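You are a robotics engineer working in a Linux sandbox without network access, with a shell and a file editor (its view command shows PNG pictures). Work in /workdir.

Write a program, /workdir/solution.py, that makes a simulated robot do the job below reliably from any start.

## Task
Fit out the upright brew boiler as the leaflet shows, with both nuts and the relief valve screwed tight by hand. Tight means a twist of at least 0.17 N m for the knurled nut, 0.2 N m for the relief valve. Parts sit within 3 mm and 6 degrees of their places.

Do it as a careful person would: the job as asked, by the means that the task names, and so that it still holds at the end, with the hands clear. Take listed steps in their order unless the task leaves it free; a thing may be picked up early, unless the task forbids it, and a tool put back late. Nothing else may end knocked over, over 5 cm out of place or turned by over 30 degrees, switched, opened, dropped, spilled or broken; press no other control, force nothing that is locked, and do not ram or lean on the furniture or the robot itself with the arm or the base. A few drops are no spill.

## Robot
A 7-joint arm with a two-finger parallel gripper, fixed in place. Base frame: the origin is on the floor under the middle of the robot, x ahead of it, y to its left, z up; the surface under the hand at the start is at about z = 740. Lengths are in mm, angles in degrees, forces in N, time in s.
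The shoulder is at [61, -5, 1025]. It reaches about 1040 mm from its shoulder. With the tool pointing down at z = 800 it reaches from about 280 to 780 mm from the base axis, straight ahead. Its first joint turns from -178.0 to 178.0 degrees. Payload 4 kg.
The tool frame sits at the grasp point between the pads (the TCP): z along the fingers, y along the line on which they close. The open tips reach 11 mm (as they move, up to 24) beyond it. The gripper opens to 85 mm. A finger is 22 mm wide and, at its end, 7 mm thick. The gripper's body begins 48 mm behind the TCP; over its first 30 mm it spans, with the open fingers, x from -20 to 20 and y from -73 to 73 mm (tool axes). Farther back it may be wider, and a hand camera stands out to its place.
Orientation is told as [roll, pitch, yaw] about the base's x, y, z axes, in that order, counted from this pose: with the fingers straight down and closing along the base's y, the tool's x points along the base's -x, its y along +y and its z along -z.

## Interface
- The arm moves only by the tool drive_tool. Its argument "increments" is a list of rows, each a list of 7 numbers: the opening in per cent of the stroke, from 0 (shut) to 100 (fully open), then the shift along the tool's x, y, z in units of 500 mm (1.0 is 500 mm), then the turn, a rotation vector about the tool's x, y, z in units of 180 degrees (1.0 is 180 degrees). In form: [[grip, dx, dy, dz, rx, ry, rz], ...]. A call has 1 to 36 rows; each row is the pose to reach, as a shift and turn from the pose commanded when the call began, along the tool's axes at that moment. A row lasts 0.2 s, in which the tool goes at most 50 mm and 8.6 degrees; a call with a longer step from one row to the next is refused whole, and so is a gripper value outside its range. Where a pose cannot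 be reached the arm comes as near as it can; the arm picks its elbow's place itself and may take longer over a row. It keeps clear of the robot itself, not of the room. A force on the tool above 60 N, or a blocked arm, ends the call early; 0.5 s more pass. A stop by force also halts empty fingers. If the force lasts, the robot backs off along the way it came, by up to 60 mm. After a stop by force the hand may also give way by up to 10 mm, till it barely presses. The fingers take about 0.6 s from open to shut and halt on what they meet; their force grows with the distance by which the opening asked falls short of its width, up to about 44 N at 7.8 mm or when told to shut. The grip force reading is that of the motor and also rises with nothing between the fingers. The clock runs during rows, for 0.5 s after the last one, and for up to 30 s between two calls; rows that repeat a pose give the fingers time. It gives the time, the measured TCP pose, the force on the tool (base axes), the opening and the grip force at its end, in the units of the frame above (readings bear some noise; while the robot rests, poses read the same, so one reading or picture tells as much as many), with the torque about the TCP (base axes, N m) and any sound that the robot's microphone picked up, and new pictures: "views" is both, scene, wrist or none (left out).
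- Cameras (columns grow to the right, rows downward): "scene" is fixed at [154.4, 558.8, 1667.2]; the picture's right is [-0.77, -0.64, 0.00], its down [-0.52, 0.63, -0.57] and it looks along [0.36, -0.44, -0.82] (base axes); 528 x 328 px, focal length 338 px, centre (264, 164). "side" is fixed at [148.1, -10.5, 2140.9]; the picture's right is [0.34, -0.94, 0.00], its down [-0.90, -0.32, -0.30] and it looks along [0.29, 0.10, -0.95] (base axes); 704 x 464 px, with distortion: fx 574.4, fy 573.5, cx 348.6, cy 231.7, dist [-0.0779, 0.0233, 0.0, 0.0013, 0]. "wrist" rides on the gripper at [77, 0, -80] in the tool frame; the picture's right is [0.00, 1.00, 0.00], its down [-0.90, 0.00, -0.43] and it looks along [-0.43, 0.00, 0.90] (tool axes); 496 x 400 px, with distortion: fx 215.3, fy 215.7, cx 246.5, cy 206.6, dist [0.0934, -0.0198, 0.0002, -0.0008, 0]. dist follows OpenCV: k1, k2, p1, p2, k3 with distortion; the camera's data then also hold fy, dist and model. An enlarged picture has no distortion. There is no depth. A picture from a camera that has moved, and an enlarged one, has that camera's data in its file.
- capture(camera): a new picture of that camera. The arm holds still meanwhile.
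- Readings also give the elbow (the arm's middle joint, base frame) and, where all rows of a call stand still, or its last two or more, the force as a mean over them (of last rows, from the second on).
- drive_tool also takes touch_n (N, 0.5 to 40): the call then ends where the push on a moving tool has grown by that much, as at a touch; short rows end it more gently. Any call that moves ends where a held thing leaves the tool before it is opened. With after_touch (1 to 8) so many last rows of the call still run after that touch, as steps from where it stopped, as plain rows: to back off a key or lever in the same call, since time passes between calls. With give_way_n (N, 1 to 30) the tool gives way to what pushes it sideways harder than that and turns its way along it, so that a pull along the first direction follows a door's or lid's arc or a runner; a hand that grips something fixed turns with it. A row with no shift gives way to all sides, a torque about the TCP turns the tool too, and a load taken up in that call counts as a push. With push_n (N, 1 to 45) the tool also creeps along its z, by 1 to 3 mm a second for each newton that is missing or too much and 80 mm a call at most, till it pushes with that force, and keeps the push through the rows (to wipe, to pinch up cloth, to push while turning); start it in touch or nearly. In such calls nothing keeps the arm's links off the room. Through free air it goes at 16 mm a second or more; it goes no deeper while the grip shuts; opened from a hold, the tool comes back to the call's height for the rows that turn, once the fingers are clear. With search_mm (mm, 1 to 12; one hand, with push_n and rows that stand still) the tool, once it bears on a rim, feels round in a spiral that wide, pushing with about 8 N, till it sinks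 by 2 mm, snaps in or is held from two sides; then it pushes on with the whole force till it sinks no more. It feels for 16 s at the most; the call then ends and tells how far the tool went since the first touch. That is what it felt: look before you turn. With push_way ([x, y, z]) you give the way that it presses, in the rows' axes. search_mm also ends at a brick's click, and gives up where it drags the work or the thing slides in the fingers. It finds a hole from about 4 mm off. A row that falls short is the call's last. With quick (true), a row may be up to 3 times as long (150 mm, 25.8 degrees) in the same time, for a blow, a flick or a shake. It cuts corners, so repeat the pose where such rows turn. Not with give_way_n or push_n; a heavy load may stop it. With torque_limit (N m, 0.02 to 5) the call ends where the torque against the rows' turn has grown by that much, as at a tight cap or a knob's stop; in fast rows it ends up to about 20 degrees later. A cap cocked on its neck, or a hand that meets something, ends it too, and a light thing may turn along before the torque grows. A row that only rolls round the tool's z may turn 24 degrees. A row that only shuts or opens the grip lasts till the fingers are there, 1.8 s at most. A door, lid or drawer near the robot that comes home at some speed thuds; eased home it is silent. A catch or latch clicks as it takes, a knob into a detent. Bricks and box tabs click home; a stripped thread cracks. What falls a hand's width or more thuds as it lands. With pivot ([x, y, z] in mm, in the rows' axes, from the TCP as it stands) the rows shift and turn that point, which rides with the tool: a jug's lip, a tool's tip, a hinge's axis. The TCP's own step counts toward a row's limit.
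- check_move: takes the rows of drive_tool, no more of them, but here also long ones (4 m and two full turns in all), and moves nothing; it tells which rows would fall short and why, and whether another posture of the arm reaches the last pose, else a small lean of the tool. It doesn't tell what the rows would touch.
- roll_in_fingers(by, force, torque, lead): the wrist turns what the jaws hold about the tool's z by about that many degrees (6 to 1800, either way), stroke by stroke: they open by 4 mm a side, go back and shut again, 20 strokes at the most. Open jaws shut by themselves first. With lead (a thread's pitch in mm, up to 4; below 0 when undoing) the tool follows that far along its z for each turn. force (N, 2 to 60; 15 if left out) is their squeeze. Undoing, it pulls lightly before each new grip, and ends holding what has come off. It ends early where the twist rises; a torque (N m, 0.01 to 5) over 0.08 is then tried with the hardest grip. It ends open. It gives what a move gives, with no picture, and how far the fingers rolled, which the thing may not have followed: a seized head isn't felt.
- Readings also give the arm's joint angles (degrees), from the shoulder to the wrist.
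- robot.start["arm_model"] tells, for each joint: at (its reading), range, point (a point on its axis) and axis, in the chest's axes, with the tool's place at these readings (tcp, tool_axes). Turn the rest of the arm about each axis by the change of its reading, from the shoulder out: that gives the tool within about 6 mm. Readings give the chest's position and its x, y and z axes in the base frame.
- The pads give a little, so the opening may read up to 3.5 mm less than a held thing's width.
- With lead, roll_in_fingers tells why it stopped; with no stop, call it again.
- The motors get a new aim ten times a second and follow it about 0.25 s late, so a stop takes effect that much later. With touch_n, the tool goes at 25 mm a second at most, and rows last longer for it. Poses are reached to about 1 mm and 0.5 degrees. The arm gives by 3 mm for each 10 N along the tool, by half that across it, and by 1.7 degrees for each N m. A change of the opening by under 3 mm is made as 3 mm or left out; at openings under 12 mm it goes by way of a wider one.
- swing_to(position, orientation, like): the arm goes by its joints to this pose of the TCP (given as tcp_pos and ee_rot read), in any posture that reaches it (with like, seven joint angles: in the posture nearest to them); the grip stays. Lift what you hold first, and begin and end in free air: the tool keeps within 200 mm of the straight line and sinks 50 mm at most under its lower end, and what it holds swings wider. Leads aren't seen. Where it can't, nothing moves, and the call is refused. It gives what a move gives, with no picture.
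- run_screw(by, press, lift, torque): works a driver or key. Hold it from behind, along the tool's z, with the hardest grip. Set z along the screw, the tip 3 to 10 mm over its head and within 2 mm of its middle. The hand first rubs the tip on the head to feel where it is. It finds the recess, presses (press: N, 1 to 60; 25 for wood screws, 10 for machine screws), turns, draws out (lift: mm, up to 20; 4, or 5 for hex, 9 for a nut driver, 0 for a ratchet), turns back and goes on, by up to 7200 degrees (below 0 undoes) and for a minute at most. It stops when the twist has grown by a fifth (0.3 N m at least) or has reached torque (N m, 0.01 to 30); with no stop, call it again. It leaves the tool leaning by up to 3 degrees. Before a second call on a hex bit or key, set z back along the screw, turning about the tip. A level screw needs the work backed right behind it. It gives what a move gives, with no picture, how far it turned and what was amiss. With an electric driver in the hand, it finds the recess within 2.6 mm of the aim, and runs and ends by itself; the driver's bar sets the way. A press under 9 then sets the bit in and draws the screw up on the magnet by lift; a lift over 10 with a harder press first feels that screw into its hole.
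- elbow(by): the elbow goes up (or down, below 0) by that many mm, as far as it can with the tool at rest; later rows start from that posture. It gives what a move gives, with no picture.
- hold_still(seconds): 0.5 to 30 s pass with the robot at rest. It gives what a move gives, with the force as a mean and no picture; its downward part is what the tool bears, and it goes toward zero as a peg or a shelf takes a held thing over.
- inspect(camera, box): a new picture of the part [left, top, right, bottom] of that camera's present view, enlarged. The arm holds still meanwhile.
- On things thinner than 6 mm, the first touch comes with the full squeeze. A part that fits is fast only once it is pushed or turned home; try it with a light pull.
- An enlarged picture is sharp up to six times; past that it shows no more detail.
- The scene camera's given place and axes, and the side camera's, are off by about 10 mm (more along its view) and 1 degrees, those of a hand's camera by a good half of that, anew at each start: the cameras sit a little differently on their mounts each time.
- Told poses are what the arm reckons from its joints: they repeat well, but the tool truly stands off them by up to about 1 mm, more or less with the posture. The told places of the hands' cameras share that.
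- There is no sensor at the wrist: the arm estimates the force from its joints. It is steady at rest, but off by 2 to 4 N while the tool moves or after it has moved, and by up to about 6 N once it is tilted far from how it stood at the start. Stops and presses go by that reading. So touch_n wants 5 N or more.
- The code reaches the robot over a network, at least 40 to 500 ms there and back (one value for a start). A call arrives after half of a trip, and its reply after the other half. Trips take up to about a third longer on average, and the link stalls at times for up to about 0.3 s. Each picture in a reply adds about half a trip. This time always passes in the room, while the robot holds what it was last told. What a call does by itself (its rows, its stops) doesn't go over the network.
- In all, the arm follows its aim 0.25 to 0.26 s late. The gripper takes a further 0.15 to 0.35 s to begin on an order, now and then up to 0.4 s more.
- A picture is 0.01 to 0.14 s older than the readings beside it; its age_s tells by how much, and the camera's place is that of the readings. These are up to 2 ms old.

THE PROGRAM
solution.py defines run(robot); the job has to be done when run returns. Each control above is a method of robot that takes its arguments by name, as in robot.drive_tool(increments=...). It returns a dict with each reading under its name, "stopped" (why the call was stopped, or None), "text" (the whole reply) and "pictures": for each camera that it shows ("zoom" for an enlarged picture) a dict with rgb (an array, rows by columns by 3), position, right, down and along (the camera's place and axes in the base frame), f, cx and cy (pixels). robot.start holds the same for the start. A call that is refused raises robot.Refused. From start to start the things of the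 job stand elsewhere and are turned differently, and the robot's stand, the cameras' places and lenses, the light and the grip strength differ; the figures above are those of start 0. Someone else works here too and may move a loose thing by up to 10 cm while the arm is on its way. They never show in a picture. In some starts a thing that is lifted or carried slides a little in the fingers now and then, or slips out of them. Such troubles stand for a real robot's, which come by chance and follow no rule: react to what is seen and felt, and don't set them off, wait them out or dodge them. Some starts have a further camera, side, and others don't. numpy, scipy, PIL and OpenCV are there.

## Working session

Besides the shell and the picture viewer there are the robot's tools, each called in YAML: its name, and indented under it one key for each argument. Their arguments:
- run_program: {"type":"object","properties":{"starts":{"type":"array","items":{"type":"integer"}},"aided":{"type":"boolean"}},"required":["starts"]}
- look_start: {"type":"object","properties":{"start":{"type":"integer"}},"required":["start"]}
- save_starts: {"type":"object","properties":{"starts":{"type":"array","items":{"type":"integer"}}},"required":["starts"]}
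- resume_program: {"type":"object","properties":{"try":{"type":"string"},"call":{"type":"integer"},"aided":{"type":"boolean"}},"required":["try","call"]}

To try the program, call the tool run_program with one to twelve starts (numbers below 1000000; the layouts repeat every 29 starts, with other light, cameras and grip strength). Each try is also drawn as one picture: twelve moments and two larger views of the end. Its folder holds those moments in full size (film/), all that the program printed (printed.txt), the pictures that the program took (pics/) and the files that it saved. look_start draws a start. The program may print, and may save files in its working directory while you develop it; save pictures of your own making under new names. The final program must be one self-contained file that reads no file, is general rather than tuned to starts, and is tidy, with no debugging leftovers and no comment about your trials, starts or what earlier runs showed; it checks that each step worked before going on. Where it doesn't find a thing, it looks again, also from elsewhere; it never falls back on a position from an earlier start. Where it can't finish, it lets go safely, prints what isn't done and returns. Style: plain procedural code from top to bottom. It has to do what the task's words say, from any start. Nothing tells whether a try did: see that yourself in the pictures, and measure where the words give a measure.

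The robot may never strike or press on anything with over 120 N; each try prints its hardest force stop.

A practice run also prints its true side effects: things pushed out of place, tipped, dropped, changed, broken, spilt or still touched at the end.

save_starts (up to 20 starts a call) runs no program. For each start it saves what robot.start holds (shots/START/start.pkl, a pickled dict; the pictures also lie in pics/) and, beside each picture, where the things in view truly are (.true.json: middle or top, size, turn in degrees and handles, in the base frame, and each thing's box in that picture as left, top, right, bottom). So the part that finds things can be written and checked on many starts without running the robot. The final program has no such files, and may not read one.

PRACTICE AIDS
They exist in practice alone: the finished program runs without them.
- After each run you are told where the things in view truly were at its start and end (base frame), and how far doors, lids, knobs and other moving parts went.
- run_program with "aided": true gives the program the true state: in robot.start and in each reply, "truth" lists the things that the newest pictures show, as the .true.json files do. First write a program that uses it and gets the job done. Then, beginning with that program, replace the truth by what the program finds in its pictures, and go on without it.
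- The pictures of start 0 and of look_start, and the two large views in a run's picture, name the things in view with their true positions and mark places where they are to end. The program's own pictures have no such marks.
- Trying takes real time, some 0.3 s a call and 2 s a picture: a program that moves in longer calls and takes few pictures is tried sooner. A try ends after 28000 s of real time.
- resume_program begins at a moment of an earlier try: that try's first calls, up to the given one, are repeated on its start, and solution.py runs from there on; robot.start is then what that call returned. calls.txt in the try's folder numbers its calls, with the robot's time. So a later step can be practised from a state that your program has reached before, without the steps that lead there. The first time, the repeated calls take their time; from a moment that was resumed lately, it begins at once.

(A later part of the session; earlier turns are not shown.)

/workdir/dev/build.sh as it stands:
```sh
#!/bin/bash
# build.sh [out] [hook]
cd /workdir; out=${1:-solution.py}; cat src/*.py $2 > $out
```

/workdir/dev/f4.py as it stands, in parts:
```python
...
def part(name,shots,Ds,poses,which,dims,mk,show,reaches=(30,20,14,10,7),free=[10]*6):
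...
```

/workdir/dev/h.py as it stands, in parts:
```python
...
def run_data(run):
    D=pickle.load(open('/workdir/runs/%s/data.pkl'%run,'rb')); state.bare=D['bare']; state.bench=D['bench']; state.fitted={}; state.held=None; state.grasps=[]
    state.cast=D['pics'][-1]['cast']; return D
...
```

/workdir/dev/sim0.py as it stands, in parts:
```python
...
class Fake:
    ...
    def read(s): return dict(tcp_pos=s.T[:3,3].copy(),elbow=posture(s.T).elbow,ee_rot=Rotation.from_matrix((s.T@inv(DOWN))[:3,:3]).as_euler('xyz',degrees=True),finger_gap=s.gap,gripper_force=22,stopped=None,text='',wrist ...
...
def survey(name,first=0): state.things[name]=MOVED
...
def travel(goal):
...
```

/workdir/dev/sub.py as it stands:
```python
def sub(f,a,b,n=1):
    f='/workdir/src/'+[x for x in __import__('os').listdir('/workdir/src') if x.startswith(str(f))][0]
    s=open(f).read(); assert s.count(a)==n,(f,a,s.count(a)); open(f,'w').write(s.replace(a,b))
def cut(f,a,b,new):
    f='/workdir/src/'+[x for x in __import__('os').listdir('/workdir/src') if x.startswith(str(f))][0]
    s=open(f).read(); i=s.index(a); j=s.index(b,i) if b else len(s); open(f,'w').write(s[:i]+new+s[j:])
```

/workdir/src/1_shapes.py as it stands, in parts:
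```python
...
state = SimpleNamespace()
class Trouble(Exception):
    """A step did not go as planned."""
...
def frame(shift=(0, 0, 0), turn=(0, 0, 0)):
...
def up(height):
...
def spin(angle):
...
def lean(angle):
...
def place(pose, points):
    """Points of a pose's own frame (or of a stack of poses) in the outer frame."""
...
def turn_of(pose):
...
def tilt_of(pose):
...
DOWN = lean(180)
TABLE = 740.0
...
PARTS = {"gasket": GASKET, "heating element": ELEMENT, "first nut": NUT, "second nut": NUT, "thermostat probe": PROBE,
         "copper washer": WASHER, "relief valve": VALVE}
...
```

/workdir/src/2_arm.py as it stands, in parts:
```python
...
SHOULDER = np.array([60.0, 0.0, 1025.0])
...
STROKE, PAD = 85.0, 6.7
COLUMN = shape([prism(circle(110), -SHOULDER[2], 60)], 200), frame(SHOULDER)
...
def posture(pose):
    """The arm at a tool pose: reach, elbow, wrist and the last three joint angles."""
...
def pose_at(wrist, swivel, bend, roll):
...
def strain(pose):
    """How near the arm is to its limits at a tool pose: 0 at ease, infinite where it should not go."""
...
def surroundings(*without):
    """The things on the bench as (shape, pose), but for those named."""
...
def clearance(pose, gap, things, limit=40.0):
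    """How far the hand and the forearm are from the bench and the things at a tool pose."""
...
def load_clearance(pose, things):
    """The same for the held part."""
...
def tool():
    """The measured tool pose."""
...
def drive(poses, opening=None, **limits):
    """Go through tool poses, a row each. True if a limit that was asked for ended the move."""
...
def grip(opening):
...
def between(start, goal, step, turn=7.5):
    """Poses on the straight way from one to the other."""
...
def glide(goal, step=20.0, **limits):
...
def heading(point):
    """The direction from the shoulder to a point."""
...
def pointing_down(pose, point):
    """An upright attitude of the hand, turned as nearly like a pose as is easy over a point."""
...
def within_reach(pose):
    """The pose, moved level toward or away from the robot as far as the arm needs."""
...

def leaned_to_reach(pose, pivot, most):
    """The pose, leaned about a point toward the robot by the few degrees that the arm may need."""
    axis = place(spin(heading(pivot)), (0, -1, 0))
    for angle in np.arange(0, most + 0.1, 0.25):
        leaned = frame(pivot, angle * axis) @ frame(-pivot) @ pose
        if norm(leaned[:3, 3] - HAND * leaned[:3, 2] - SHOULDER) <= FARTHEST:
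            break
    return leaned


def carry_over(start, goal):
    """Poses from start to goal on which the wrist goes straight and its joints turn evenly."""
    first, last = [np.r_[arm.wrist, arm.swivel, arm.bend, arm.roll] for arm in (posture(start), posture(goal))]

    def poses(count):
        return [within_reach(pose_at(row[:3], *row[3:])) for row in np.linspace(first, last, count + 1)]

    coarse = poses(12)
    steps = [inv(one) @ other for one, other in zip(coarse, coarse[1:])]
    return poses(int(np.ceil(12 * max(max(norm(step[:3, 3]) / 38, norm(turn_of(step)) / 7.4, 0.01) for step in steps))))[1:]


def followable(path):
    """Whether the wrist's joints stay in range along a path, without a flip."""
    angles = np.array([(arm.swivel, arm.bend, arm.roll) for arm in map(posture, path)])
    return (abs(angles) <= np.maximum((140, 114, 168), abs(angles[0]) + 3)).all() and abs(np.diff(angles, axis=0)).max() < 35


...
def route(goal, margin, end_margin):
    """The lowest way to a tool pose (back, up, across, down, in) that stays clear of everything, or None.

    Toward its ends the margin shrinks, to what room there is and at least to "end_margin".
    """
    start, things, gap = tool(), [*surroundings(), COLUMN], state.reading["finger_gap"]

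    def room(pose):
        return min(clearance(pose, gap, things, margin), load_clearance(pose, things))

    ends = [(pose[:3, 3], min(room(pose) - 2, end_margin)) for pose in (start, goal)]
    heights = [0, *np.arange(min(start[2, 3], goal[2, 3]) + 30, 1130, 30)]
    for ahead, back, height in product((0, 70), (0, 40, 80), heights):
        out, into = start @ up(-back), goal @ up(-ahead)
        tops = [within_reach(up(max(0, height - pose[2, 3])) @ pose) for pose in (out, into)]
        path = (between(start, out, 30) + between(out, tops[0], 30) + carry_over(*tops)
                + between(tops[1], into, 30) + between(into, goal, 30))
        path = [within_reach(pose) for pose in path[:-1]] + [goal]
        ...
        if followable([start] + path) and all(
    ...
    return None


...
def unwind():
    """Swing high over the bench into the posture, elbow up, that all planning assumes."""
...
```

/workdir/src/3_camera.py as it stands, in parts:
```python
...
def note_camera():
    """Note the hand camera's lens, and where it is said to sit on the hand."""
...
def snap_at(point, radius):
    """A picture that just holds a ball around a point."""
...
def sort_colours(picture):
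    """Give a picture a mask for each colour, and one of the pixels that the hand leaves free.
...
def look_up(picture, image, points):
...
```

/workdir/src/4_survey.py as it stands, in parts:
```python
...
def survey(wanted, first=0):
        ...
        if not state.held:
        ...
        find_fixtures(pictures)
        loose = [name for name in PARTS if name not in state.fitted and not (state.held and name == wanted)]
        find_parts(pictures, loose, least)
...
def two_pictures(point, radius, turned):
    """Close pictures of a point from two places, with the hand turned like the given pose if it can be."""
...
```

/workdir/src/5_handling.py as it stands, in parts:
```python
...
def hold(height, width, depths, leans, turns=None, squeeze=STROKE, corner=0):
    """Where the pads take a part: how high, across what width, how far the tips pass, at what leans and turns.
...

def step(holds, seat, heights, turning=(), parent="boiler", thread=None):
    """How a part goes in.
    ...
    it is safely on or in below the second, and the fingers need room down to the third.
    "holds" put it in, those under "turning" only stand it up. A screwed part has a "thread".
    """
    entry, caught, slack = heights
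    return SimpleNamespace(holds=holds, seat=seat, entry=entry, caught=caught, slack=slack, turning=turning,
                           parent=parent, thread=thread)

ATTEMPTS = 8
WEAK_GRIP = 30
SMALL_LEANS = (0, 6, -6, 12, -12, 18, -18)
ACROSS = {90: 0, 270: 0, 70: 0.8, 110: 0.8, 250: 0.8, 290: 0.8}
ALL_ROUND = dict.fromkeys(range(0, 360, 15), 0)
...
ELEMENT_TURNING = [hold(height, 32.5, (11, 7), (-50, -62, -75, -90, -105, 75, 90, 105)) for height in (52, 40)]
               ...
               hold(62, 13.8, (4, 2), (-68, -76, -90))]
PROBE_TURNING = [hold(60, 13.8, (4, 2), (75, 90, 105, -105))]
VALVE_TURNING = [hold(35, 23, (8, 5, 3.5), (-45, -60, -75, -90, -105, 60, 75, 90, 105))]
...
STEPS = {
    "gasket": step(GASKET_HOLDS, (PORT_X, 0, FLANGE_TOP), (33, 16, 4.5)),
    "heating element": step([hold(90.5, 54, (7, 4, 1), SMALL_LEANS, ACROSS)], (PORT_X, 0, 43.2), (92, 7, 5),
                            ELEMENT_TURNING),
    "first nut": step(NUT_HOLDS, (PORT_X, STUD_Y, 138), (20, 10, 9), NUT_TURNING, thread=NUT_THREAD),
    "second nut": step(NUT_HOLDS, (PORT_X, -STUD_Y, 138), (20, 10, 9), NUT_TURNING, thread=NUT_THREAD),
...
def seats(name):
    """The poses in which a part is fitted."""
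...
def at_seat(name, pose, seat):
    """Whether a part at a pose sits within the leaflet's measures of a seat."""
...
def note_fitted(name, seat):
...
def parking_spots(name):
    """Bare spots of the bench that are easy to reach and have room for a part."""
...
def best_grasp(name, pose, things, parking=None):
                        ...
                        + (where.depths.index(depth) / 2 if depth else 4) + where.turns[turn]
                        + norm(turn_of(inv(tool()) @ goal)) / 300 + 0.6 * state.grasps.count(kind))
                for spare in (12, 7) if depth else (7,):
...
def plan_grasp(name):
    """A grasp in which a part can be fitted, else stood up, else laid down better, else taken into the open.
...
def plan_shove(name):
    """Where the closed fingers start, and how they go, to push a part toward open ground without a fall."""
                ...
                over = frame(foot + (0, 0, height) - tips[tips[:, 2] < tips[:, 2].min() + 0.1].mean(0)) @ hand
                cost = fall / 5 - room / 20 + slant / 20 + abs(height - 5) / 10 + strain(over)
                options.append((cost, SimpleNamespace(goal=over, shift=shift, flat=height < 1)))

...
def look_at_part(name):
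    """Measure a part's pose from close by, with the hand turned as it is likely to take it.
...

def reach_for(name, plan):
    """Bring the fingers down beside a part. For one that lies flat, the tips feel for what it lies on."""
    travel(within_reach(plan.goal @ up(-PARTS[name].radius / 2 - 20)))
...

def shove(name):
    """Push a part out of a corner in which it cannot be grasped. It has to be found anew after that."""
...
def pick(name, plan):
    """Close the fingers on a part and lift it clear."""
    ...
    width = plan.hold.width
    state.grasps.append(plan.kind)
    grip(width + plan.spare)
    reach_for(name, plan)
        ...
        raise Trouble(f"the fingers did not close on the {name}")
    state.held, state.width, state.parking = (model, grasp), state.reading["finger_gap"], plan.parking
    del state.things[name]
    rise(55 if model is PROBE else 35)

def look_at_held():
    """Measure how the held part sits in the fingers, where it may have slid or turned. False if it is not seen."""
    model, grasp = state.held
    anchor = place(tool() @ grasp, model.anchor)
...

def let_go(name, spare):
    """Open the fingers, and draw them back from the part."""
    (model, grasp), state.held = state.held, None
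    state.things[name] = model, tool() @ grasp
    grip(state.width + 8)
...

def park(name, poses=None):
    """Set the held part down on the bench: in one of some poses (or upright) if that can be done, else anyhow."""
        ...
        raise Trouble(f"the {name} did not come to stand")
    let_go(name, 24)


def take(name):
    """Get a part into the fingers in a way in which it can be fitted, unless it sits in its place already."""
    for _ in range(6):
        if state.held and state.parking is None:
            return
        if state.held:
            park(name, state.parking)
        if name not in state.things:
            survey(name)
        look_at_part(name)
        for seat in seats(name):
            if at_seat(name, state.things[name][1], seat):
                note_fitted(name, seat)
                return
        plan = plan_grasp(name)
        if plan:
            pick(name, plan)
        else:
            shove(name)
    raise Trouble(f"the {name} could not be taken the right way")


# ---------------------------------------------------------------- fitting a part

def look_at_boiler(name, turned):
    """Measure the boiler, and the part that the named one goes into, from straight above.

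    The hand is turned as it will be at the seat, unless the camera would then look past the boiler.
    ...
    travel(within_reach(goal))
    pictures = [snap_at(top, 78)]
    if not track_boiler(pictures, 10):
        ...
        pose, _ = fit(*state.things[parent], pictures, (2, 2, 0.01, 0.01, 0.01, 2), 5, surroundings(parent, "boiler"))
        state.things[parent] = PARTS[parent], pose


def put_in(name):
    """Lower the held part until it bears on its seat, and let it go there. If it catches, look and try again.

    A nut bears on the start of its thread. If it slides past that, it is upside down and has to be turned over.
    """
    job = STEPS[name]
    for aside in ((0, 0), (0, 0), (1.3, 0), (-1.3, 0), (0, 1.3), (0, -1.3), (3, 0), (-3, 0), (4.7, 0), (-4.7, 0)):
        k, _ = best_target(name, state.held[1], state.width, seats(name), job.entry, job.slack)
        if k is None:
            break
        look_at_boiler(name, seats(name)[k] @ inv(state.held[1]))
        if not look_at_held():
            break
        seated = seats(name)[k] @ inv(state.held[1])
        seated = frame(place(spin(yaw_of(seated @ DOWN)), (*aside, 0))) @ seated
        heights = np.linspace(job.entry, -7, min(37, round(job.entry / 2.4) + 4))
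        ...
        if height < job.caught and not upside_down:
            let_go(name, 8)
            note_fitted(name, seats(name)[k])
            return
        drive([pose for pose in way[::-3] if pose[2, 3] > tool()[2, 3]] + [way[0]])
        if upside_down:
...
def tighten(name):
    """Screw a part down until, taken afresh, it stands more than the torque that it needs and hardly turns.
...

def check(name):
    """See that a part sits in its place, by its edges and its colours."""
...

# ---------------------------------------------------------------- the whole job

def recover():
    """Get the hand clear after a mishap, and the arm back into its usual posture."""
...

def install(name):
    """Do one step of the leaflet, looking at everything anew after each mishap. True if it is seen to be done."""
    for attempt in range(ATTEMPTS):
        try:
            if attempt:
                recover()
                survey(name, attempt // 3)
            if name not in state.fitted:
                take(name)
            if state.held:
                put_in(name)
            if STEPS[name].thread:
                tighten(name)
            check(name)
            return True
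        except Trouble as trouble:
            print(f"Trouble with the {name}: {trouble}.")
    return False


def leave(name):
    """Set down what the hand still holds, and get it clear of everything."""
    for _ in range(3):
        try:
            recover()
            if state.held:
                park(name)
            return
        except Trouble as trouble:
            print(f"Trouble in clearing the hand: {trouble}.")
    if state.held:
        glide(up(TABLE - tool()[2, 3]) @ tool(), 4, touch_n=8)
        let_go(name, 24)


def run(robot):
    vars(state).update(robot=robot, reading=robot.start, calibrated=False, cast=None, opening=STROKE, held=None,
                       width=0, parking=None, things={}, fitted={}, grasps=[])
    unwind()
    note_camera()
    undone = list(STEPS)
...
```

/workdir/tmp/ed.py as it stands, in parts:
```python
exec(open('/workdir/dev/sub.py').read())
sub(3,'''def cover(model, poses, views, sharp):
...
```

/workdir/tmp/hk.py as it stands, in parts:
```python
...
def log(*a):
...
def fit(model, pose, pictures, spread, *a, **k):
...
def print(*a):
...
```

```bash
cd /workdir && python3 - <<'E'
exec(open('/workdir/dev/sub.py').read())
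sub(5,'''def step(holds, seat, heights, turning=(), parent="boiler", thread=None):''','''def step(holds, seat, heights, turning=(), parent="boiler", thread=None, drags=None):''')
sub(5,'''    "holds" put it in, those under "turning" only stand it up. A screwed part has a "thread".
''','''    "holds" put it in, those under "turning" only stand it up or lay it down better.
    A screwed part has a "thread". "drags" names a part that may come along when this one is drawn out again.
''')
sub(5,"parent=parent, thread=thread)","parent=parent, thread=thread, drags=drags)")
sub(5,"                            ELEMENT_TURNING),",'                            ELEMENT_TURNING, drags="gasket"),')
sub(5,"PROBE_TURNING = [hold(60, 13.8, (4, 2), (75, 90, 105, -105))]",
      "PROBE_TURNING = [hold(60, 13.8, (4, 2), (75, 90, 105, -105)), hold(29, 5.6, (4, 2), (90, -90, 70, -70, 110, -110))]")
# variety
sub(5,"0.6 * state.grasps.count(kind))","0.6 * state.tried.count(kind))")
sub(5,"""                cost = fall / 5 - room / 20 + slant / 20 + abs(height - 5) / 10 + strain(over)
                options.append((cost, SimpleNamespace(goal=over, shift=shift, flat=height < 1)))""",
"""                cost = (fall / 5 - room / 20 + slant / 20 + abs(height - 5) / 10 + strain(over)
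                        + 2 * state.tried.count((name, way // 60)))
                options.append((cost, SimpleNamespace(goal=over, shift=shift, flat=height < 1, kind=(name, way // 60))))""")
cut(5,'def shove(name):','    grip(0)\n    reach_for','''def shove(name, plan):
    """Push a part out of a corner in which it cannot be grasped. It has to be found anew after that."""
    state.tried.append(plan.kind)
    state.misses = 0
''')
sub(5,"""    state.grasps.append(plan.kind)
""","""    state.tried += [plan.kind] * (1 + 3 * state.misses)
    state.misses += 1
""")
sub(5,"""    state.held, state.width, state.parking = (model, grasp), state.reading["finger_gap"], plan.parking
""","""    state.held, state.load, state.width = (model, grasp), name, state.reading["finger_gap"]
    state.parking, state.misses = plan.parking, 0
""")
sub(5,'''def let_go(name, spare):
    """Open the fingers, and draw them back from the part."""
    (model, grasp), state.held = state.held, None
    state.things[name] = model''','''def let_go(spare):
    """Open the fingers, and draw them back from the part."""
    (model, grasp), state.held = state.held, None
    state.things[state.load] = model''')
sub(5,'def park(name, poses=None):','def park(poses=None):')
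sub(5,'''    look_at_held()
    model, spots = PARTS[name], parking_spots(name)''','''    look_at_held()
    name = state.load
    model, spots = PARTS[name], parking_spots(name)''')
sub(5,'let_go(name, 24)','let_go(24)',2)
sub(5,'let_go(name, 8)','let_go(8)')
cut(5,'def take(name):','# ---------------------------------------------------------------- fitting a part','''def take(name):
    """Get a part into the fingers in a way in which it can be fitted, unless it sits in its place already."""
    for _ in range(6):
        if state.held and state.load == name and state.parking is None:
            return
        if state.held:
            park(state.parking)
        if name not in state.things:
            survey(name)
        look_at_part(name)
        for seat in seats(name):
            if at_seat(name, state.things[name][1], seat):
                note_fitted(name, seat)
                return
        grasp = plan_grasp(name)
        push = plan_shove(name) if grasp is None or state.misses > 2 else None
        if push:
            shove(name, push)
        elif grasp:
            pick(name, grasp)
        else:
            raise Trouble(f"the {name} cannot be got at")
    raise Trouble(f"the {name} could not be taken the right way")


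''')
sub(5,'''    """Measure the boiler, and the part that the named one goes into, from straight above.
''','''    """Measure the boiler, and the part that the named one goes into, from straight above. Return the pictures.
''')
sub(5,"    pictures = [snap_at(top, 78)]","    pictures = [sort_colours(snap_at(top, 78))]")
sub(5,"""        state.things[parent] = PARTS[parent], pose
""","""        state.things[parent] = PARTS[parent], pose
    return pictures


def check(name, pictures=None):
    \"\"\"See that a part sits in its place, by its edges and its colours.\"\"\"
    model, seat = state.things[name]
    pictures = pictures or two_pictures(place(seat, model.anchor), min(model.radius, 50),
                                        pointing_down(tool(), seat[:3, 3]))
    pose, support = fit(model, seat, pictures, (3, 3, 3, 3, 3, 6), 12, surroundings(name))
    looks = [look_up(picture, np.any([picture.masks[colour] for colour in model.palette], axis=0),
                     place(pose, model.skin)) for picture in pictures]
    coloured = np.concatenate([values[shown] for values, shown in looks] + [[0]]).mean()
    if support < 0.48 or coloured < 0.5 or not at_seat(name, pose, seat):
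        if not STEPS[name].thread:
            del state.fitted[name]
        raise Trouble(f"the {name} is not seen in its place")
""")
s=open('/workdir/src/5_handling.py').read(); i=s.rindex('def check(name):'); j=s.index('# ---------------------------------------------------------------- the whole job')
open('/workdir/src/5_handling.py','w').write(s[:i]+s[j:])
sub(5,"""    for aside in ((0, 0), (0, 0), (1.3, 0), (-1.3, 0), (0, 1.3), (0, -1.3), (3, 0), (-3, 0), (4.7, 0), (-4.7, 0)):
""","""    for attempt, aside in enumerate(ASIDES):
""")
sub(5,"""        look_at_boiler(name, seats(name)[k] @ inv(state.held[1]))
""","""        pictures = look_at_boiler(name, seats(name)[k] @ inv(state.held[1]))
        if job.drags and name in state.caught:
            check(job.drags, pictures)
""")
sub(5,"for attempt, aside in enumerate(ASIDES):","for aside in ASIDES:")
sub(5,"""        drive([pose for pose in way[::-3] if""","""        state.caught.add(name)
        drive([pose for pose in way[::-3] if""")
sub(5,"WEAK_GRIP = 30\n","WEAK_GRIP = 30\nASIDES = ((0, 0), (0, 0), (1.3, 0), (-1.3, 0), (0, 1.3), (0, -1.3), (3, 0), (-3, 0), (4.7, 0), (-4.7, 0))\n")
cut(5,'def install(name):',None,'''def install(name):
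    """Do one step of the leaflet, or what is left of it, and see that it is done."""
    if name not in state.fitted:
        take(name)
    if state.held:
        put_in(name)
    if STEPS[name].thread:
        tighten(name)
    check(name)


def next_step(undone, mishaps):
    """The first step that is left to do, or None. A part that is on but not right does not hold up the others."""
    for name in undone:
        if mishaps.count(name) < ATTEMPTS:
            return name
        if name not in state.fitted:
            break
    return None


def leave():
    """Set down what the hand still holds, and get it clear of everything."""
    for _ in range(3):
        try:
            recover()
            if state.held:
                park()
            return
        except Trouble as trouble:
            print(f"Trouble in clearing the hand: {trouble}.")
    with suppress(Trouble):
        if state.held:
            glide(up(TABLE - tool()[2, 3]) @ tool(), 4, touch_n=8)
            let_go(24)


def run(robot):
    """Follow the leaflet step by step, looking at everything anew after each mishap."""
    vars(state).update(robot=robot, reading=robot.start, calibrated=False, cast=None, opening=STROKE, held=None,
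                       load=None, width=0, parking=None, things={}, fitted={}, tried=[], misses=0, caught=set())
    unwind()
    note_camera()
    undone, mishaps, went_well = list(STEPS), [], True
    while name := next_step(undone, mishaps):
        try:
            if not went_well:
                recover()
                survey(name, (mishaps.count(name) + 1) // 3)
            install(name)
            undone.remove(name)
            went_well = True
        except Trouble as trouble:
            print(f"Trouble with the {name}: {trouble}.")
            undone = [other for other in STEPS if other in undone or other not in state.fitted]
            mishaps.append(name)
            went_well = False
    leave()
    print(f"Not done: {', '.join(undone)}." if undone else "The boiler is fitted out.")
''')
sub(4,"not (state.held and name == wanted)]","not (state.held and name == state.load)]")
E
sed -i 's/(mishaps.count(name) + 1) \/\/ 3/mishaps.count(name) \/\/ 3/' src/5_handling.py
sed -i 's/grasps=\[\]/tried=[],misses=0,caught=set(),load=None/' dev/sim0.py dev/sim1.py; sed -i 's/state.grasps=\[\]/state.tried=[]/' dev/h.py
grep -n "state.grasps\|park(\|let_go(" src/*.py | cut -c1-120
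```

```text
src/5_handling.py:312:def let_go(spare):
src/5_handling.py:322:def park(poses=None):
src/5_handling.py:341:    let_go(24)
src/5_handling.py:350:            park(state.parking)
src/5_handling.py:431:            let_go(8)
src/5_handling.py:548:                park()
src/5_handling.py:555:            let_go(24)
```

```bash
cd /workdir && python3 - <<'E'
exec(open('/workdir/dev/sub.py').read())
sub(5,'''        except Trouble as trouble:
            print(f"Trouble with the {name}: {trouble}.")''','''        except (Trouble, robot.Refused, ValueError, cv2.error) as trouble:
            print(f"Trouble with the {name}: {trouble}.")''')
E
cat > dev/e5.py <<'E'

GUARD = 2200; ATTEMPTS = 6
DROPS = {'gasket': (110, 10), 'thermostat probe': (130, 12), 'copper washer': (110, 10), 'first nut': (110, 25), 'relief valve': (110, 10)}
_put_in = put_in; RNG = []
def put_in(name):
    if name not in DROPS: return _put_in(name)
    if not RNG: RNG.append(np.random.default_rng(int(abs(state.camera[0, 3]) * 1e4)))
    (h, tilt), u = DROPS.pop(name), RNG[0].uniform(0.2, 1.6)
    here = tool()[:3, 3]; b = state.things['boiler'][1][:3, 3]
    way = here - b; way[2] = 0; where = b + way / norm(way) * (95 + u * 60); where[2] = TABLE
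    g = frame(where + (0, 0, h), (0, 0, heading(where) + 270)) @ DOWN @ lean(tilt)
    while min(clearance(g, 40, surroundings()), load_clearance(g, surroundings())) < 8: g = up(10) @ g
    travel(within_reach(g)); state.held = None; grip(state.width + 25); log('DROPPED', name, g[:3, 3])
    state.robot.hold_still(seconds=1); raise Trouble('FORCED DROP')
def tighten(name): pass
_check = check
def check(name, pictures=None):
    if not STEPS[name].thread: _check(name, pictures)
E
(OPENBLAS_NUM_THREADS=1 python3 dev/sim0.py "range(0,10)" > tmp/a.txt 2>&1 & OPENBLAS_NUM_THREADS=1 python3 dev/sim0.py "range(10,20)" > tmp/b.txt 2>&1; wait); cat tmp/a.txt tmp/b.txt | cut -c1-260
```

```text
0 369s cpu 25 gask(a0 s0) elem(a0 s0) nut(a0 s0) [0.0] nut(a0 s0) [0.0] prob(a0 s0) wash(a0 s0) valv(a105 s12) valv(a60 s33) valv(a12 s12) [0.0]
1 344s cpu 7 gask(a6 s6) elem(a0 s0) nut(a0 s0) [0.0] nut(a0 s0) [0.0] prob(a0 s0) wash(a0 s0) valv(a60 s33) valv(a0 s0) [0.0]
2 374s cpu 7 gask(a0 s0) elem(a0 s0) nut(a0 s0) [0.0] nut(a0 s0) [0.0] prob(a0 s0) wash(a0 s0) valv(a60 s33) valv(a0 s0) [0.0]
3 373s cpu 27 gask(a18 s18) elem(a0 s0) nut(a0 s0) [0.0] nut(a0 s0) [0.0] prob(a0 s0) wash(a6 s6) valv(a90 s3) valv(a60 s33) valv(a0 s0) [0.0]
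4 358s cpu 6 gask(a18 s18) elem(a0 s0) nut(a0 s0) [0.0] nut(a0 s0) [0.0] prob(a0 s0) wash(a6 s6) valv(a60 s14) valv(a0 s0) [0.0]
5 365s cpu 9 gask(a0 s0) elem(a0 s0) nut(a12 s12) [0.0] nut(a0 s0) [0.0] prob(a6 s6) wash(a0 s0) valv(a60 s33) valv(a18 s18) [0.0]
6 365s cpu 18 gask(a0 s0) elem(a0 s0) nut(a0 s0) [0.0] nut(a0 s0) [0.0] prob(a12 s12) wash(a6 s6) valv(a90 s12) valv(a75 s18) valv(a6 s6) [0.0]
7 344s cpu 6 gask(a0 s0) elem(a0 s0) nut(a0 s0) [0.0] nut(a0 s0) [0.0] prob(a0 s0) wash(a0 s0) valv(a45 s33) valv(a0 s0) [0.0]
8 354s cpu 9 gask(a0 s0) elem(a0 s0) nut(a28 s5) [0.0] nut(a0 s0) [0.0] prob(a0 s0) wash(a0 s0) valv(a60 s33) valv(a0 s0) [0.0]
9 118s cpu 16 gask(a12 s12) elem(a62 s22) elem(a75 s17) FAIL heating element Trouble('no clear way for the hand') @['take', 'look_at_part', 'two_pictures', 'travel', 'travel']
10 313s cpu 20 gask(a18 s18) elem(a75 s12) elem(a0 s0) nut(a0 s0) [0.0] nut(a0 s0) [0.0] prob(a0 s0) wash(a0 s0) valv(a60 s33) FAIL relief valve Trouble('no clear way for the hand') @['take', 'park', 'travel', 'travel']
11 358s cpu 9 gask(a0 s0) elem(a0 s0) nut(a0 s0) [0.0] nut(a0 s28) [0.0] prob(a0 s0) wash(a12 s12) valv(a60 s33) valv(a12 s12) [5.0]
12 377s cpu 22 gask(a0 s0) elem(a0 s0) nut(a0 s0) [0.0] nut(a0 s0) [0.0] prob(a0 s0) wash(a0 s0) valv(a90 s3) valv(a60 s33) valv(a0 s0) [0.0]
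13 346s cpu 8 gask(a0 s0) elem(a12 s12) nut(a0 s0) [0.0] nut(a0 s0) [0.0] prob(a0 s0) wash(a0 s0) valv(a60 s33) valv(a0 s0) [0.0]
14 360s cpu 8 gask(a0 s0) elem(a0 s0) nut(a0 s0) [0.0] nut(a28 s9) [0.0] prob(a0 s0) wash(a0 s0) valv(a75 s18) valv(a6 s6) [0.0]
15 374s cpu 26 gask(a0 s0) elem(a18 s18) nut(a0 s0) [0.0] nut(a28 s12) [0.0] prob(a0 s0) wash(a0 s0) valv(a105 s12) valv(a75 s18) valv(a0 s0) [0.0]
16 346s cpu 7 gask(a0 s0) elem(a0 s0) nut(a0 s0) [0.0] nut(a0 s0) [0.0] prob(a0 s0) wash(a0 s0) valv(a60 s16) valv(a0 s0) [0.0]
17 351s cpu 7 gask(a0 s0) elem(a0 s0) nut(a0 s0) [0.0] nut(a0 s0) [0.0] prob(a0 s0) wash(a0 s0) valv(a60 s33) valv(a0 s0) [0.0]
18 362s cpu 9 gask(a0 s0) elem(a0 s0) nut(a0 s0) [0.0] nut(a0 s0) [0.0] prob(a0 s0) wash(a0 s0) valv(a75 s18) valv(a0 s0) [0.0]
19 360s cpu 9 gask(a12 s12) elem(a6 s6) nut(a6 s6) [0.0] nut(a0 s0) [0.0] prob(a6 s6) wash(a12 s12) valv(a75 s18) valv(a18 s18) [4.2]
```

```bash
cd /workdir && cat > dev/c5.py <<'E'
exec(open('/workdir/dev/h.py').read())
for s in sys.argv[1:]:
    state.things,state.bare,T,G,state.held,gap=pickle.load(open('tmp/fail%s.pkl'%s,'rb'))
    state.reading=dict(tcp_pos=T[:3,3],ee_rot=Rotation.from_matrix((T@inv(DOWN))[:3,:3]).as_euler('xyz',degrees=True),finger_gap=gap)
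    for nm,P in (('start',T),('goal',G)):
        a=posture(P); print(s,nm,P[:3,3].round(),'slant %.0f'%tilt_of(P@DOWN),'reach %.0f sw %.0f bend %.0f roll %.0f'%(a.reach,a.swivel,a.bend,a.roll),{n:round(clearance(P,gap,[t]),1) for n,t in [*state.things.items(),('col',COLUMN)] if clearance(P,gap,[t])<clearance(P,gap,[])},clearance(P,gap,[]),load_clearance(P,surroundings()))
    things=[*surroundings(),COLUMN]
    for ahead,back,height in product((0,70),(0,40,80),(0,950,1100)):
        out,into=T@up(-back),G@up(-ahead); tops=[within_reach(up(max(0,height-p[2,3]))@p) for p in (out,into)]
        segs=[between(T,out,30),between(out,tops[0],30),carry_over(*tops),between(tops[1],into,30),between(into,G,30)]
        print(ahead,back,height,followable([T]+[within_reach(p) for p in sum(segs,[])]),[round(min(min(clearance(within_reach(p),gap,things),load_clearance(within_reach(p),things)) for p in sg),1) for sg in segs])
E
OPENBLAS_NUM_THREADS=1 python3 dev/c5.py 9 10
```

```text
9 start [557. 374. 807.] slant 75 reach 657 sw 67 bend 92 roll 136 {'boiler': np.float64(22.2), 'board 2': np.float64(24.2), 'first nut': np.float64(30.6), 'heating element': np.float64(12.3)} 32.16439031671848 inf
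9 goal [504. 338. 942.] slant 0 reach 603 sw -0 bend 71 roll 35 {} 40.0 inf
0 0 0 True [np.float64(12.3), np.float64(12.3), np.float64(-3.0), 40.0, 40.0]
0 0 950 True [np.float64(12.3), np.float64(-0.7), 40.0, 40.0, 40.0]
0 0 1100 True [np.float64(12.3), np.float64(-0.5), 40.0, 40.0, 40.0]
0 40 0 True [np.float64(-0.5), np.float64(-0.5), np.float64(7.0), 40.0, 40.0]
0 40 950 True [np.float64(-0.5), np.float64(21.1), 40.0, 40.0, 40.0]
0 40 1100 True [np.float64(-0.5), np.float64(22.6), 40.0, 40.0, 40.0]
0 80 0 True [np.float64(-8.8), np.float64(-8.8), np.float64(12.0), 40.0, 40.0]
0 80 950 True [np.float64(-8.8), np.float64(10.5), 40.0, 40.0, 40.0]
0 80 1100 True [np.float64(-8.8), np.float64(12.4), 40.0, 40.0, 40.0]
70 0 0 True [np.float64(12.3), np.float64(12.3), np.float64(-9.9), 40.0, 40.0]
70 0 950 True [np.float64(12.3), np.float64(-0.7), 40.0, 40.0, 40.0]
70 0 1100 True [np.float64(12.3), np.float64(-0.5), 40.0, 40.0, 40.0]
70 40 0 True [np.float64(-0.5), np.float64(-0.5), np.float64(1.4), 40.0, 40.0]
70 40 950 True [np.float64(-0.5), np.float64(21.1), 40.0, 40.0, 40.0]
70 40 1100 True [np.float64(-0.5), np.float64(22.6), 40.0, 40.0, 40.0]
70 80 0 True [np.float64(-8.8), np.float64(-8.8), np.float64(15.1), 40.0, 40.0]
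70 80 950 True [np.float64(-8.8), np.float64(10.5), 40.0, 40.0, 40.0]
70 80 1100 True [np.float64(-8.8), np.float64(12.4), 40.0, 40.0, 40.0]
10 start [ 495. -203.  808.] slant 33 reach 550 sw 30 bend 67 roll -40 {'board 1': np.float64(34.1)} 40.0 32.7841683250856
10 goal [413. 445. 803.] slant 60 reach 638 sw -51 bend 88 roll -137 {} 40.0 20.0
0 0 0 True [np.float64(32.8), np.float64(32.8), np.float64(-108.8), np.float64(20.0), np.float64(20.0)]
0 0 950 True [np.float64(32.8), 40.0, np.float64(-100.6), np.float64(20.0), np.float64(20.0)]
0 0 1100 True [np.float64(32.8), 40.0, np.float64(-38.0), np.float64(20.0), np.float64(20.0)]
0 40 0 True [40.0, 40.0, np.float64(-108.9), np.float64(20.0), np.float64(20.0)]
0 40 950 True [40.0, 40.0, np.float64(-104.3), np.float64(20.0), np.float64(20.0)]
0 40 1100 True [40.0, 40.0, np.float64(-35.8), np.float64(20.0), np.float64(20.0)]
0 80 0 True [40.0, 40.0, np.float64(-108.9), np.float64(20.0), np.float64(20.0)]
0 80 950 True [40.0, 40.0, np.float64(-106.6), np.float64(20.0), np.float64(20.0)]
0 80 1100 True [40.0, 40.0, np.float64(-30.3), np.float64(20.0), np.float64(20.0)]
70 0 0 True [np.float64(32.8), np.float64(32.8), np.float64(-116.1), 40.0, np.float64(20.0)]
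70 0 950 True [np.float64(32.8), 40.0, np.float64(-107.6), 40.0, np.float64(20.0)]
70 0 1100 False [np.float64(32.8), 40.0, np.float64(-28.3), 40.0, np.float64(20.0)]
70 40 0 True [40.0, 40.0, np.float64(-113.9), 40.0, np.float64(20.0)]
70 40 950 True [40.0, 40.0, np.float64(-101.8), 40.0, np.float64(20.0)]
70 40 1100 False [40.0, 40.0, np.float64(-22.6), 40.0, np.float64(20.0)]
70 80 0 True [40.0, 40.0, np.float64(-115.6), 40.0, np.float64(20.0)]
70 80 950 True [40.0, 40.0, np.float64(-98.4), 40.0, np.float64(20.0)]
70 80 1100 False [40.0, 40.0, np.float64(-16.4), 40.0, np.float64(20.0)]
```

```bash
cd /workdir && cat > dev/c6.py <<'E'
exec(open('/workdir/dev/h.py').read())
s=sys.argv[1]
state.things,state.bare,T,G,state.held,gap=pickle.load(open('tmp/fail%s.pkl'%s,'rb'))
tops=[within_reach(up(max(0,1100-p[2,3]))@p) for p in (T,G)]
for P in [tops[0]]+carry_over(*tops)[::2]:
    a=posture(P); print(P[:3,3].round(),a.wrist.round(),a.elbow.round(),'slant %.0f'%tilt_of(P@DOWN),'reach %.0f sw %.0f bend %.0f roll %.0f'%(a.reach,a.swivel,a.bend,a.roll),{n:round(float(clearance(P,gap,[t])),1) for n,t in [*state.things.items(),('col',COLUMN)] if clearance(P,gap,[t])<clearance(P,gap,[])})
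E
OPENBLAS_NUM_THREADS=1 python3 dev/c6.py 10
```

```text
[ 495. -203. 1100.] [ 465. -370. 1360.] [ 233. -158. 1374.] slant 33 reach 643 sw 28 bend 105 roll -61 {}
[ 467. -176. 1097.] [ 459. -344. 1357.] [ 222. -140. 1387.] slant 33 reach 623 sw 26 bend 105 roll -62 {}
[ 412. -127. 1093.] [ 446. -294. 1352.] [ 200. -106. 1408.] slant 33 reach 584 sw 22 bend 105 roll -65 {}
[ 359.  -87. 1089.] [ 432. -243. 1346.] [ 177.  -76. 1422.] slant 34 reach 549 sw 18 bend 105 roll -67 {}
[ 309.  -55. 1087.] [ 419. -193. 1341.] [ 154.  -50. 1432.] slant 35 reach 516 sw 13 bend 105 roll -70 {}
[ 262.  -32. 1084.] [ 406. -142. 1335.] [ 131.  -29. 1439.] slant 36 reach 486 sw 9 bend 105 roll -72 {}
[ 222.  -18. 1083.] [ 393.  -91. 1330.] [ 110.  -14. 1443.] slant 37 reach 461 sw 5 bend 106 roll -75 {'col': 24.6}
[ 190.  -13. 1082.] [ 380.  -41. 1325.] [  91.   -4. 1445.] slant 38 reach 440 sw 1 bend 106 roll -77 {'col': -9.3}
[ 169.  -15. 1082.] [ 366.   10. 1319.] [  78.    1. 1445.] slant 40 reach 425 sw -4 bend 106 roll -80 {'col': -15.0}
[ 163.  -20. 1083.] [ 353.   60. 1314.] [  73.    3. 1446.] slant 42 reach 416 sw -8 bend 106 roll -82 {'col': -15.6}
[ 172.  -23. 1086.] [ 340.  111. 1309.] [  77.    7. 1445.] slant 44 reach 414 sw -12 bend 106 roll -85 {'col': -10.5}
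[ 193.  -18. 1089.] [ 327.  161. 1303.] [  87.   16. 1445.] slant 46 reach 418 sw -16 bend 107 roll -88 {'col': -1.4}
[ 222.   -1. 1093.] [ 313.  212. 1298.] [  99.   33. 1443.] slant 49 reach 428 sw -21 bend 107 roll -90 {'col': 27.1}
[ 254.   27. 1097.] [ 300.  263. 1292.] [ 112.   57. 1439.] slant 51 reach 445 sw -25 bend 107 roll -93 {}
[ 286.   66. 1100.] [ 287.  313. 1287.] [ 123.   87. 1432.] slant 53 reach 467 sw -29 bend 107 roll -95 {}
[ 317.  115. 1103.] [ 274.  364. 1282.] [ 131.  121. 1422.] slant 55 reach 494 sw -34 bend 107 roll -98 {}
[ 344.  171. 1104.] [ 261.  414. 1276.] [ 136.  157. 1408.] slant 56 reach 524 sw -38 bend 108 roll -100 {}
[ 367.  233. 1104.] [ 247.  465. 1271.] [ 139.  195. 1390.] slant 57 reach 558 sw -42 bend 108 roll -103 {}
[ 386.  300. 1104.] [ 234.  515. 1266.] [ 139.  233. 1366.] slant 59 reach 595 sw -46 bend 108 roll -105 {}
[ 401.  370. 1103.] [ 221.  566. 1260.] [ 137.  273. 1336.] slant 59 reach 634 sw -51 bend 108 roll -108 {}
[ 413.  445. 1100.] [ 208.  617. 1255.] [ 135.  313. 1296.] slant 60 reach 674 sw -55 bend 108 roll -111 {}
```

```bash
cd /workdir && python3 - <<'E'
exec(open('/workdir/dev/sub.py').read())
cut(2,'def carry_over(start, goal):','def followable','''def carry_over(start, goal):
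    """Poses from start to goal on which the wrist goes round the shoulder and its joints turn evenly."""
    first, last = [(heading(arm.wrist), norm((arm.wrist - SHOULDER)[:2]), (arm.wrist - SHOULDER)[2],
                    arm.swivel, arm.bend, arm.roll) for arm in (posture(start), posture(goal))]

    def poses(count):
        return [within_reach(pose_at(SHOULDER + place(spin(way), (out, 0, height)), *joints))
                for way, out, height, *joints in np.linspace(first, last, count + 1)]

    coarse = poses(12)
    steps = [inv(one) @ other for one, other in zip(coarse, coarse[1:])]
    rows = 12 * max(max(norm(step[:3, 3]) / 38, norm(turn_of(step)) / 7.4) for step in steps)
    return poses(int(rows) + 1)[1:]


''')
sub(2,"product((0, 70), (0, 40, 80), heights)","product((0, 70), (0, 40, 80, 20), heights)")
E
(OPENBLAS_NUM_THREADS=1 python3 dev/sim0.py "range(0,10)" > tmp/a.txt 2>&1 & OPENBLAS_NUM_THREADS=1 python3 dev/sim0.py "range(10,20)" > tmp/b.txt 2>&1; wait); cat tmp/a.txt tmp/b.txt | sed 's/ \[0.0\]//g; s/(a0 s0)//g' | cut -c1-260
```

```text
0 367s cpu 25 gask elem nut nut prob wash valv(a105 s12) valv(a60 s33) valv(a12 s12)
1 343s cpu 7 gask(a6 s6) elem nut nut prob wash valv(a60 s33) valv
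2 365s cpu 7 gask elem nut nut prob wash valv(a60 s33) valv
3 372s cpu 26 gask(a18 s18) elem nut nut prob wash(a6 s6) valv(a90 s3) valv(a60 s33) valv
4 357s cpu 6 gask(a18 s18) elem nut nut prob wash(a6 s6) valv(a60 s14) valv
5 362s cpu 9 gask elem nut(a12 s12) nut prob(a6 s6) wash valv(a60 s33) valv(a18 s18)
6 362s cpu 18 gask elem nut nut prob(a12 s12) wash(a6 s6) valv(a90 s12) valv(a75 s18) valv(a6 s6)
7 341s cpu 6 gask elem nut nut prob wash valv(a45 s33) valv
8 358s cpu 9 gask elem nut(a28 s5) nut prob wash valv(a60 s33) valv
9 330s cpu 25 gask(a12 s12) elem(a62 s22) elem(a75 s17) elem nut(a6 s6) nut prob wash valv(a60 s33) FAIL relief valve Trouble('no clear way for the hand') @['take', 'park', 'travel', 'travel']
10 387s cpu 8 gask(a18 s18) elem(a75 s12) elem nut nut prob wash valv(a60 s33) valv
11 354s cpu 9 gask elem nut nut(a0 s28) prob wash(a12 s12) valv(a60 s33) valv(a12 s12) [5.0]
12 378s cpu 21 gask elem nut nut prob wash valv(a90 s3) valv(a60 s33) valv
13 344s cpu 7 gask elem(a12 s12) nut nut prob wash valv(a60 s33) valv
14 360s cpu 8 gask elem nut nut(a28 s9) prob wash valv(a75 s18) valv(a6 s6)
15 371s cpu 25 gask elem(a18 s18) nut nut(a28 s12) prob wash valv(a105 s12) valv(a75 s18) valv
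16 345s cpu 7 gask elem nut nut prob wash valv(a60 s16) valv
17 350s cpu 7 gask elem nut nut prob wash valv(a60 s33) valv
18 357s cpu 9 gask elem nut nut prob wash valv(a75 s18) valv
19 359s cpu 9 gask(a12 s12) elem(a6 s6) nut(a6 s6) nut prob(a6 s6) wash(a12 s12) valv(a75 s18) valv(a18 s18) [4.3]
```

```bash
cd /workdir && OPENBLAS_NUM_THREADS=1 python3 dev/c5.py 9 | head -12 | sed 's/np.float64//g'; OPENBLAS_NUM_THREADS=1 python3 dev/c6.py 9
```

```text
9 start [ 601. -210.  810.] slant 33 reach 699 sw -21 bend 99 roll 39 {'boiler': (26.6), 'board 1': (11.0), 'copper washer': (36.2)} 40.0 10.006968904381381
9 goal [615. 452. 804.] slant 60 reach 635 sw 71 bend 66 roll 125 {} 40.0 20.0
0 0 0 True [(10.0), (10.0), (-55.3), (20.0), (20.0)]
0 0 950 False [(10.0), (19.8), (1.9), (20.0), (20.0)]
0 0 1100 False [(10.0), (23.5), 40.0, (20.0), (20.0)]
0 40 0 True [(5.9), (20.1), (-48.8), (20.0), (20.0)]
0 40 950 False [(5.9), (36.5), (3.4), (20.0), (20.0)]
0 40 1100 False [(5.9), (36.9), 40.0, (20.0), (20.0)]
0 80 0 True [(9.0), (34.3), (-36.0), (20.0), (20.0)]
0 80 950 False [(9.0), 40.0, (7.8), (20.0), (20.0)]
0 80 1100 False [(9.0), 40.0, 40.0, (20.0), (20.0)]
70 0 0 True [(10.0), (10.0), (-50.0), 40.0, (20.0)]
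[ 547. -200. 1100.] [ 693. -116. 1360.] [ 396.  -61. 1271.] slant 33 reach 725 sw -27 bend 129 roll 54 {}
[ 559. -176. 1087.] [ 695. -100. 1354.] [ 394.  -53. 1275.] slant 30 reach 722 sw -23 bend 127 roll 56 {}
[ 581. -120. 1062.] [ 698.  -69. 1344.] [ 391.  -36. 1282.] slant 24 reach 716 sw -14 bend 122 roll 60 {}
[ 599.  -57. 1041.] [ 699.  -38. 1333.] [ 389.  -20. 1287.] slant 19 reach 711 sw -5 bend 117 roll 64 {}
[ 613.   12. 1026.] [ 699.   -7. 1323.] [ 386.   -4. 1291.] slant 17 reach 705 sw 4 bend 112 roll 67 {}
[ 621.   84. 1019.] [ 697.   23. 1312.] [ 384.   12. 1293.] slant 18 reach 700 sw 12 bend 107 roll 71 {}
[ 626.  158. 1019.] [ 694.   54. 1302.] [ 381.   27. 1295.] slant 24 reach 694 sw 21 bend 102 roll 75 {}
[ 626.  231. 1026.] [ 690.   85. 1291.] [ 378.   43. 1297.] slant 31 reach 689 sw 30 bend 97 roll 79 {}
[ 624.  301. 1041.] [ 684.  115. 1281.] [ 375.   58. 1298.] slant 39 reach 684 sw 39 bend 92 roll 83 {}
[ 620.  366. 1062.] [ 677.  144. 1270.] [ 372.   73. 1298.] slant 48 reach 679 sw 48 bend 87 roll 87 {}
[ 617.  425. 1086.] [ 668.  174. 1260.] [ 368.   88. 1298.] slant 56 reach 674 sw 56 bend 82 roll 91 {}
```

```bash
cd /workdir && python3 - <<'E'
exec(open('/workdir/dev/sub.py').read())
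sub(2,'def leaned_to_reach(','''def eased(pose):
    """The pose, brought within reach and with the wrist bent no further than it may be."""
    arm = posture(within_reach(pose))
    return pose_at(arm.wrist, arm.swivel, min(arm.bend, 112.1), arm.roll)


def leaned_to_reach(''')
sub(2,"tops = [within_reach(up(max(0, height - pose[2, 3])) @ pose)","tops = [eased(up(max(0, height - pose[2, 3])) @ pose)")
E
(for k in 0 1 2; do OPENBLAS_NUM_THREADS=1 python3 dev/sim0.py "range(0,10)" $k; done > tmp/a.txt 2>&1 & for k in 0 1 2; do OPENBLAS_NUM_THREADS=1 python3 dev/sim0.py "range(10,20)" $k; done > tmp/b.txt 2>&1; wait); cat tmp/a.txt tmp/b.txt | wc -l;  cat tmp/a.txt tmp/b.txt | grep -E "FAIL|shove|Error" | sed 's/ \[0.0\]//g; s/(a0 s0)//g' | cut -c1-300
```

```text
60
```

```bash
cd /workdir && (OPENBLAS_NUM_THREADS=1 timeout 560 python3 dev/sim1.py "range(0,20)" probe 1 1 > tmp/a.txt 2>&1 & OPENBLAS_NUM_THREADS=1 timeout 560 python3 dev/sim1.py "range(0,20)" gasket,washer,first 1 1 > tmp/b.txt 2>&1; wait); cat tmp/a.txt tmp/b.txt | cut -c1-300
```

```text
6 0 thermostat probe z 8 tilt 89 r 132 [ 750. -108.] ['shove(s20 f0 4s)'] Trouble('the thermostat probe cannot be got at') ['go', 'take'] cpu 67
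[(('thermostat probe', 'FAIL'), 1), (('thermostat probe', 'ok'), 19)]
5 0 copper washer z 120 tilt 0 r 24 [687. 146.] [] Trouble('the copper washer cannot be got at') ['go', 'take'] cpu 24
6 0 gasket z 0 tilt 0 r 142 [836.  86.] [] Trouble('the gasket cannot be got at') ['go', 'take'] cpu 1
14 0 gasket ok after ['shove(s0 f1 1s)', 'gask*(a0 s0)'] cpu 8
[(('copper washer', 'FAIL'), 1), (('copper washer', 'ok'), 19), (('first nut', 'ok'), 20), (('gasket', 'FAIL'), 1), (('gasket', 'ok'), 19)]
```

```bash
cd /workdir && cat dev/hook_log.py dev/e5.py > tmp/hk.py; dev/build.sh solution.py tmp/hk.py; python3 -m pyflakes solution.py 2>&1 | head
```

```text
python3.13: No module named pyflakes
```

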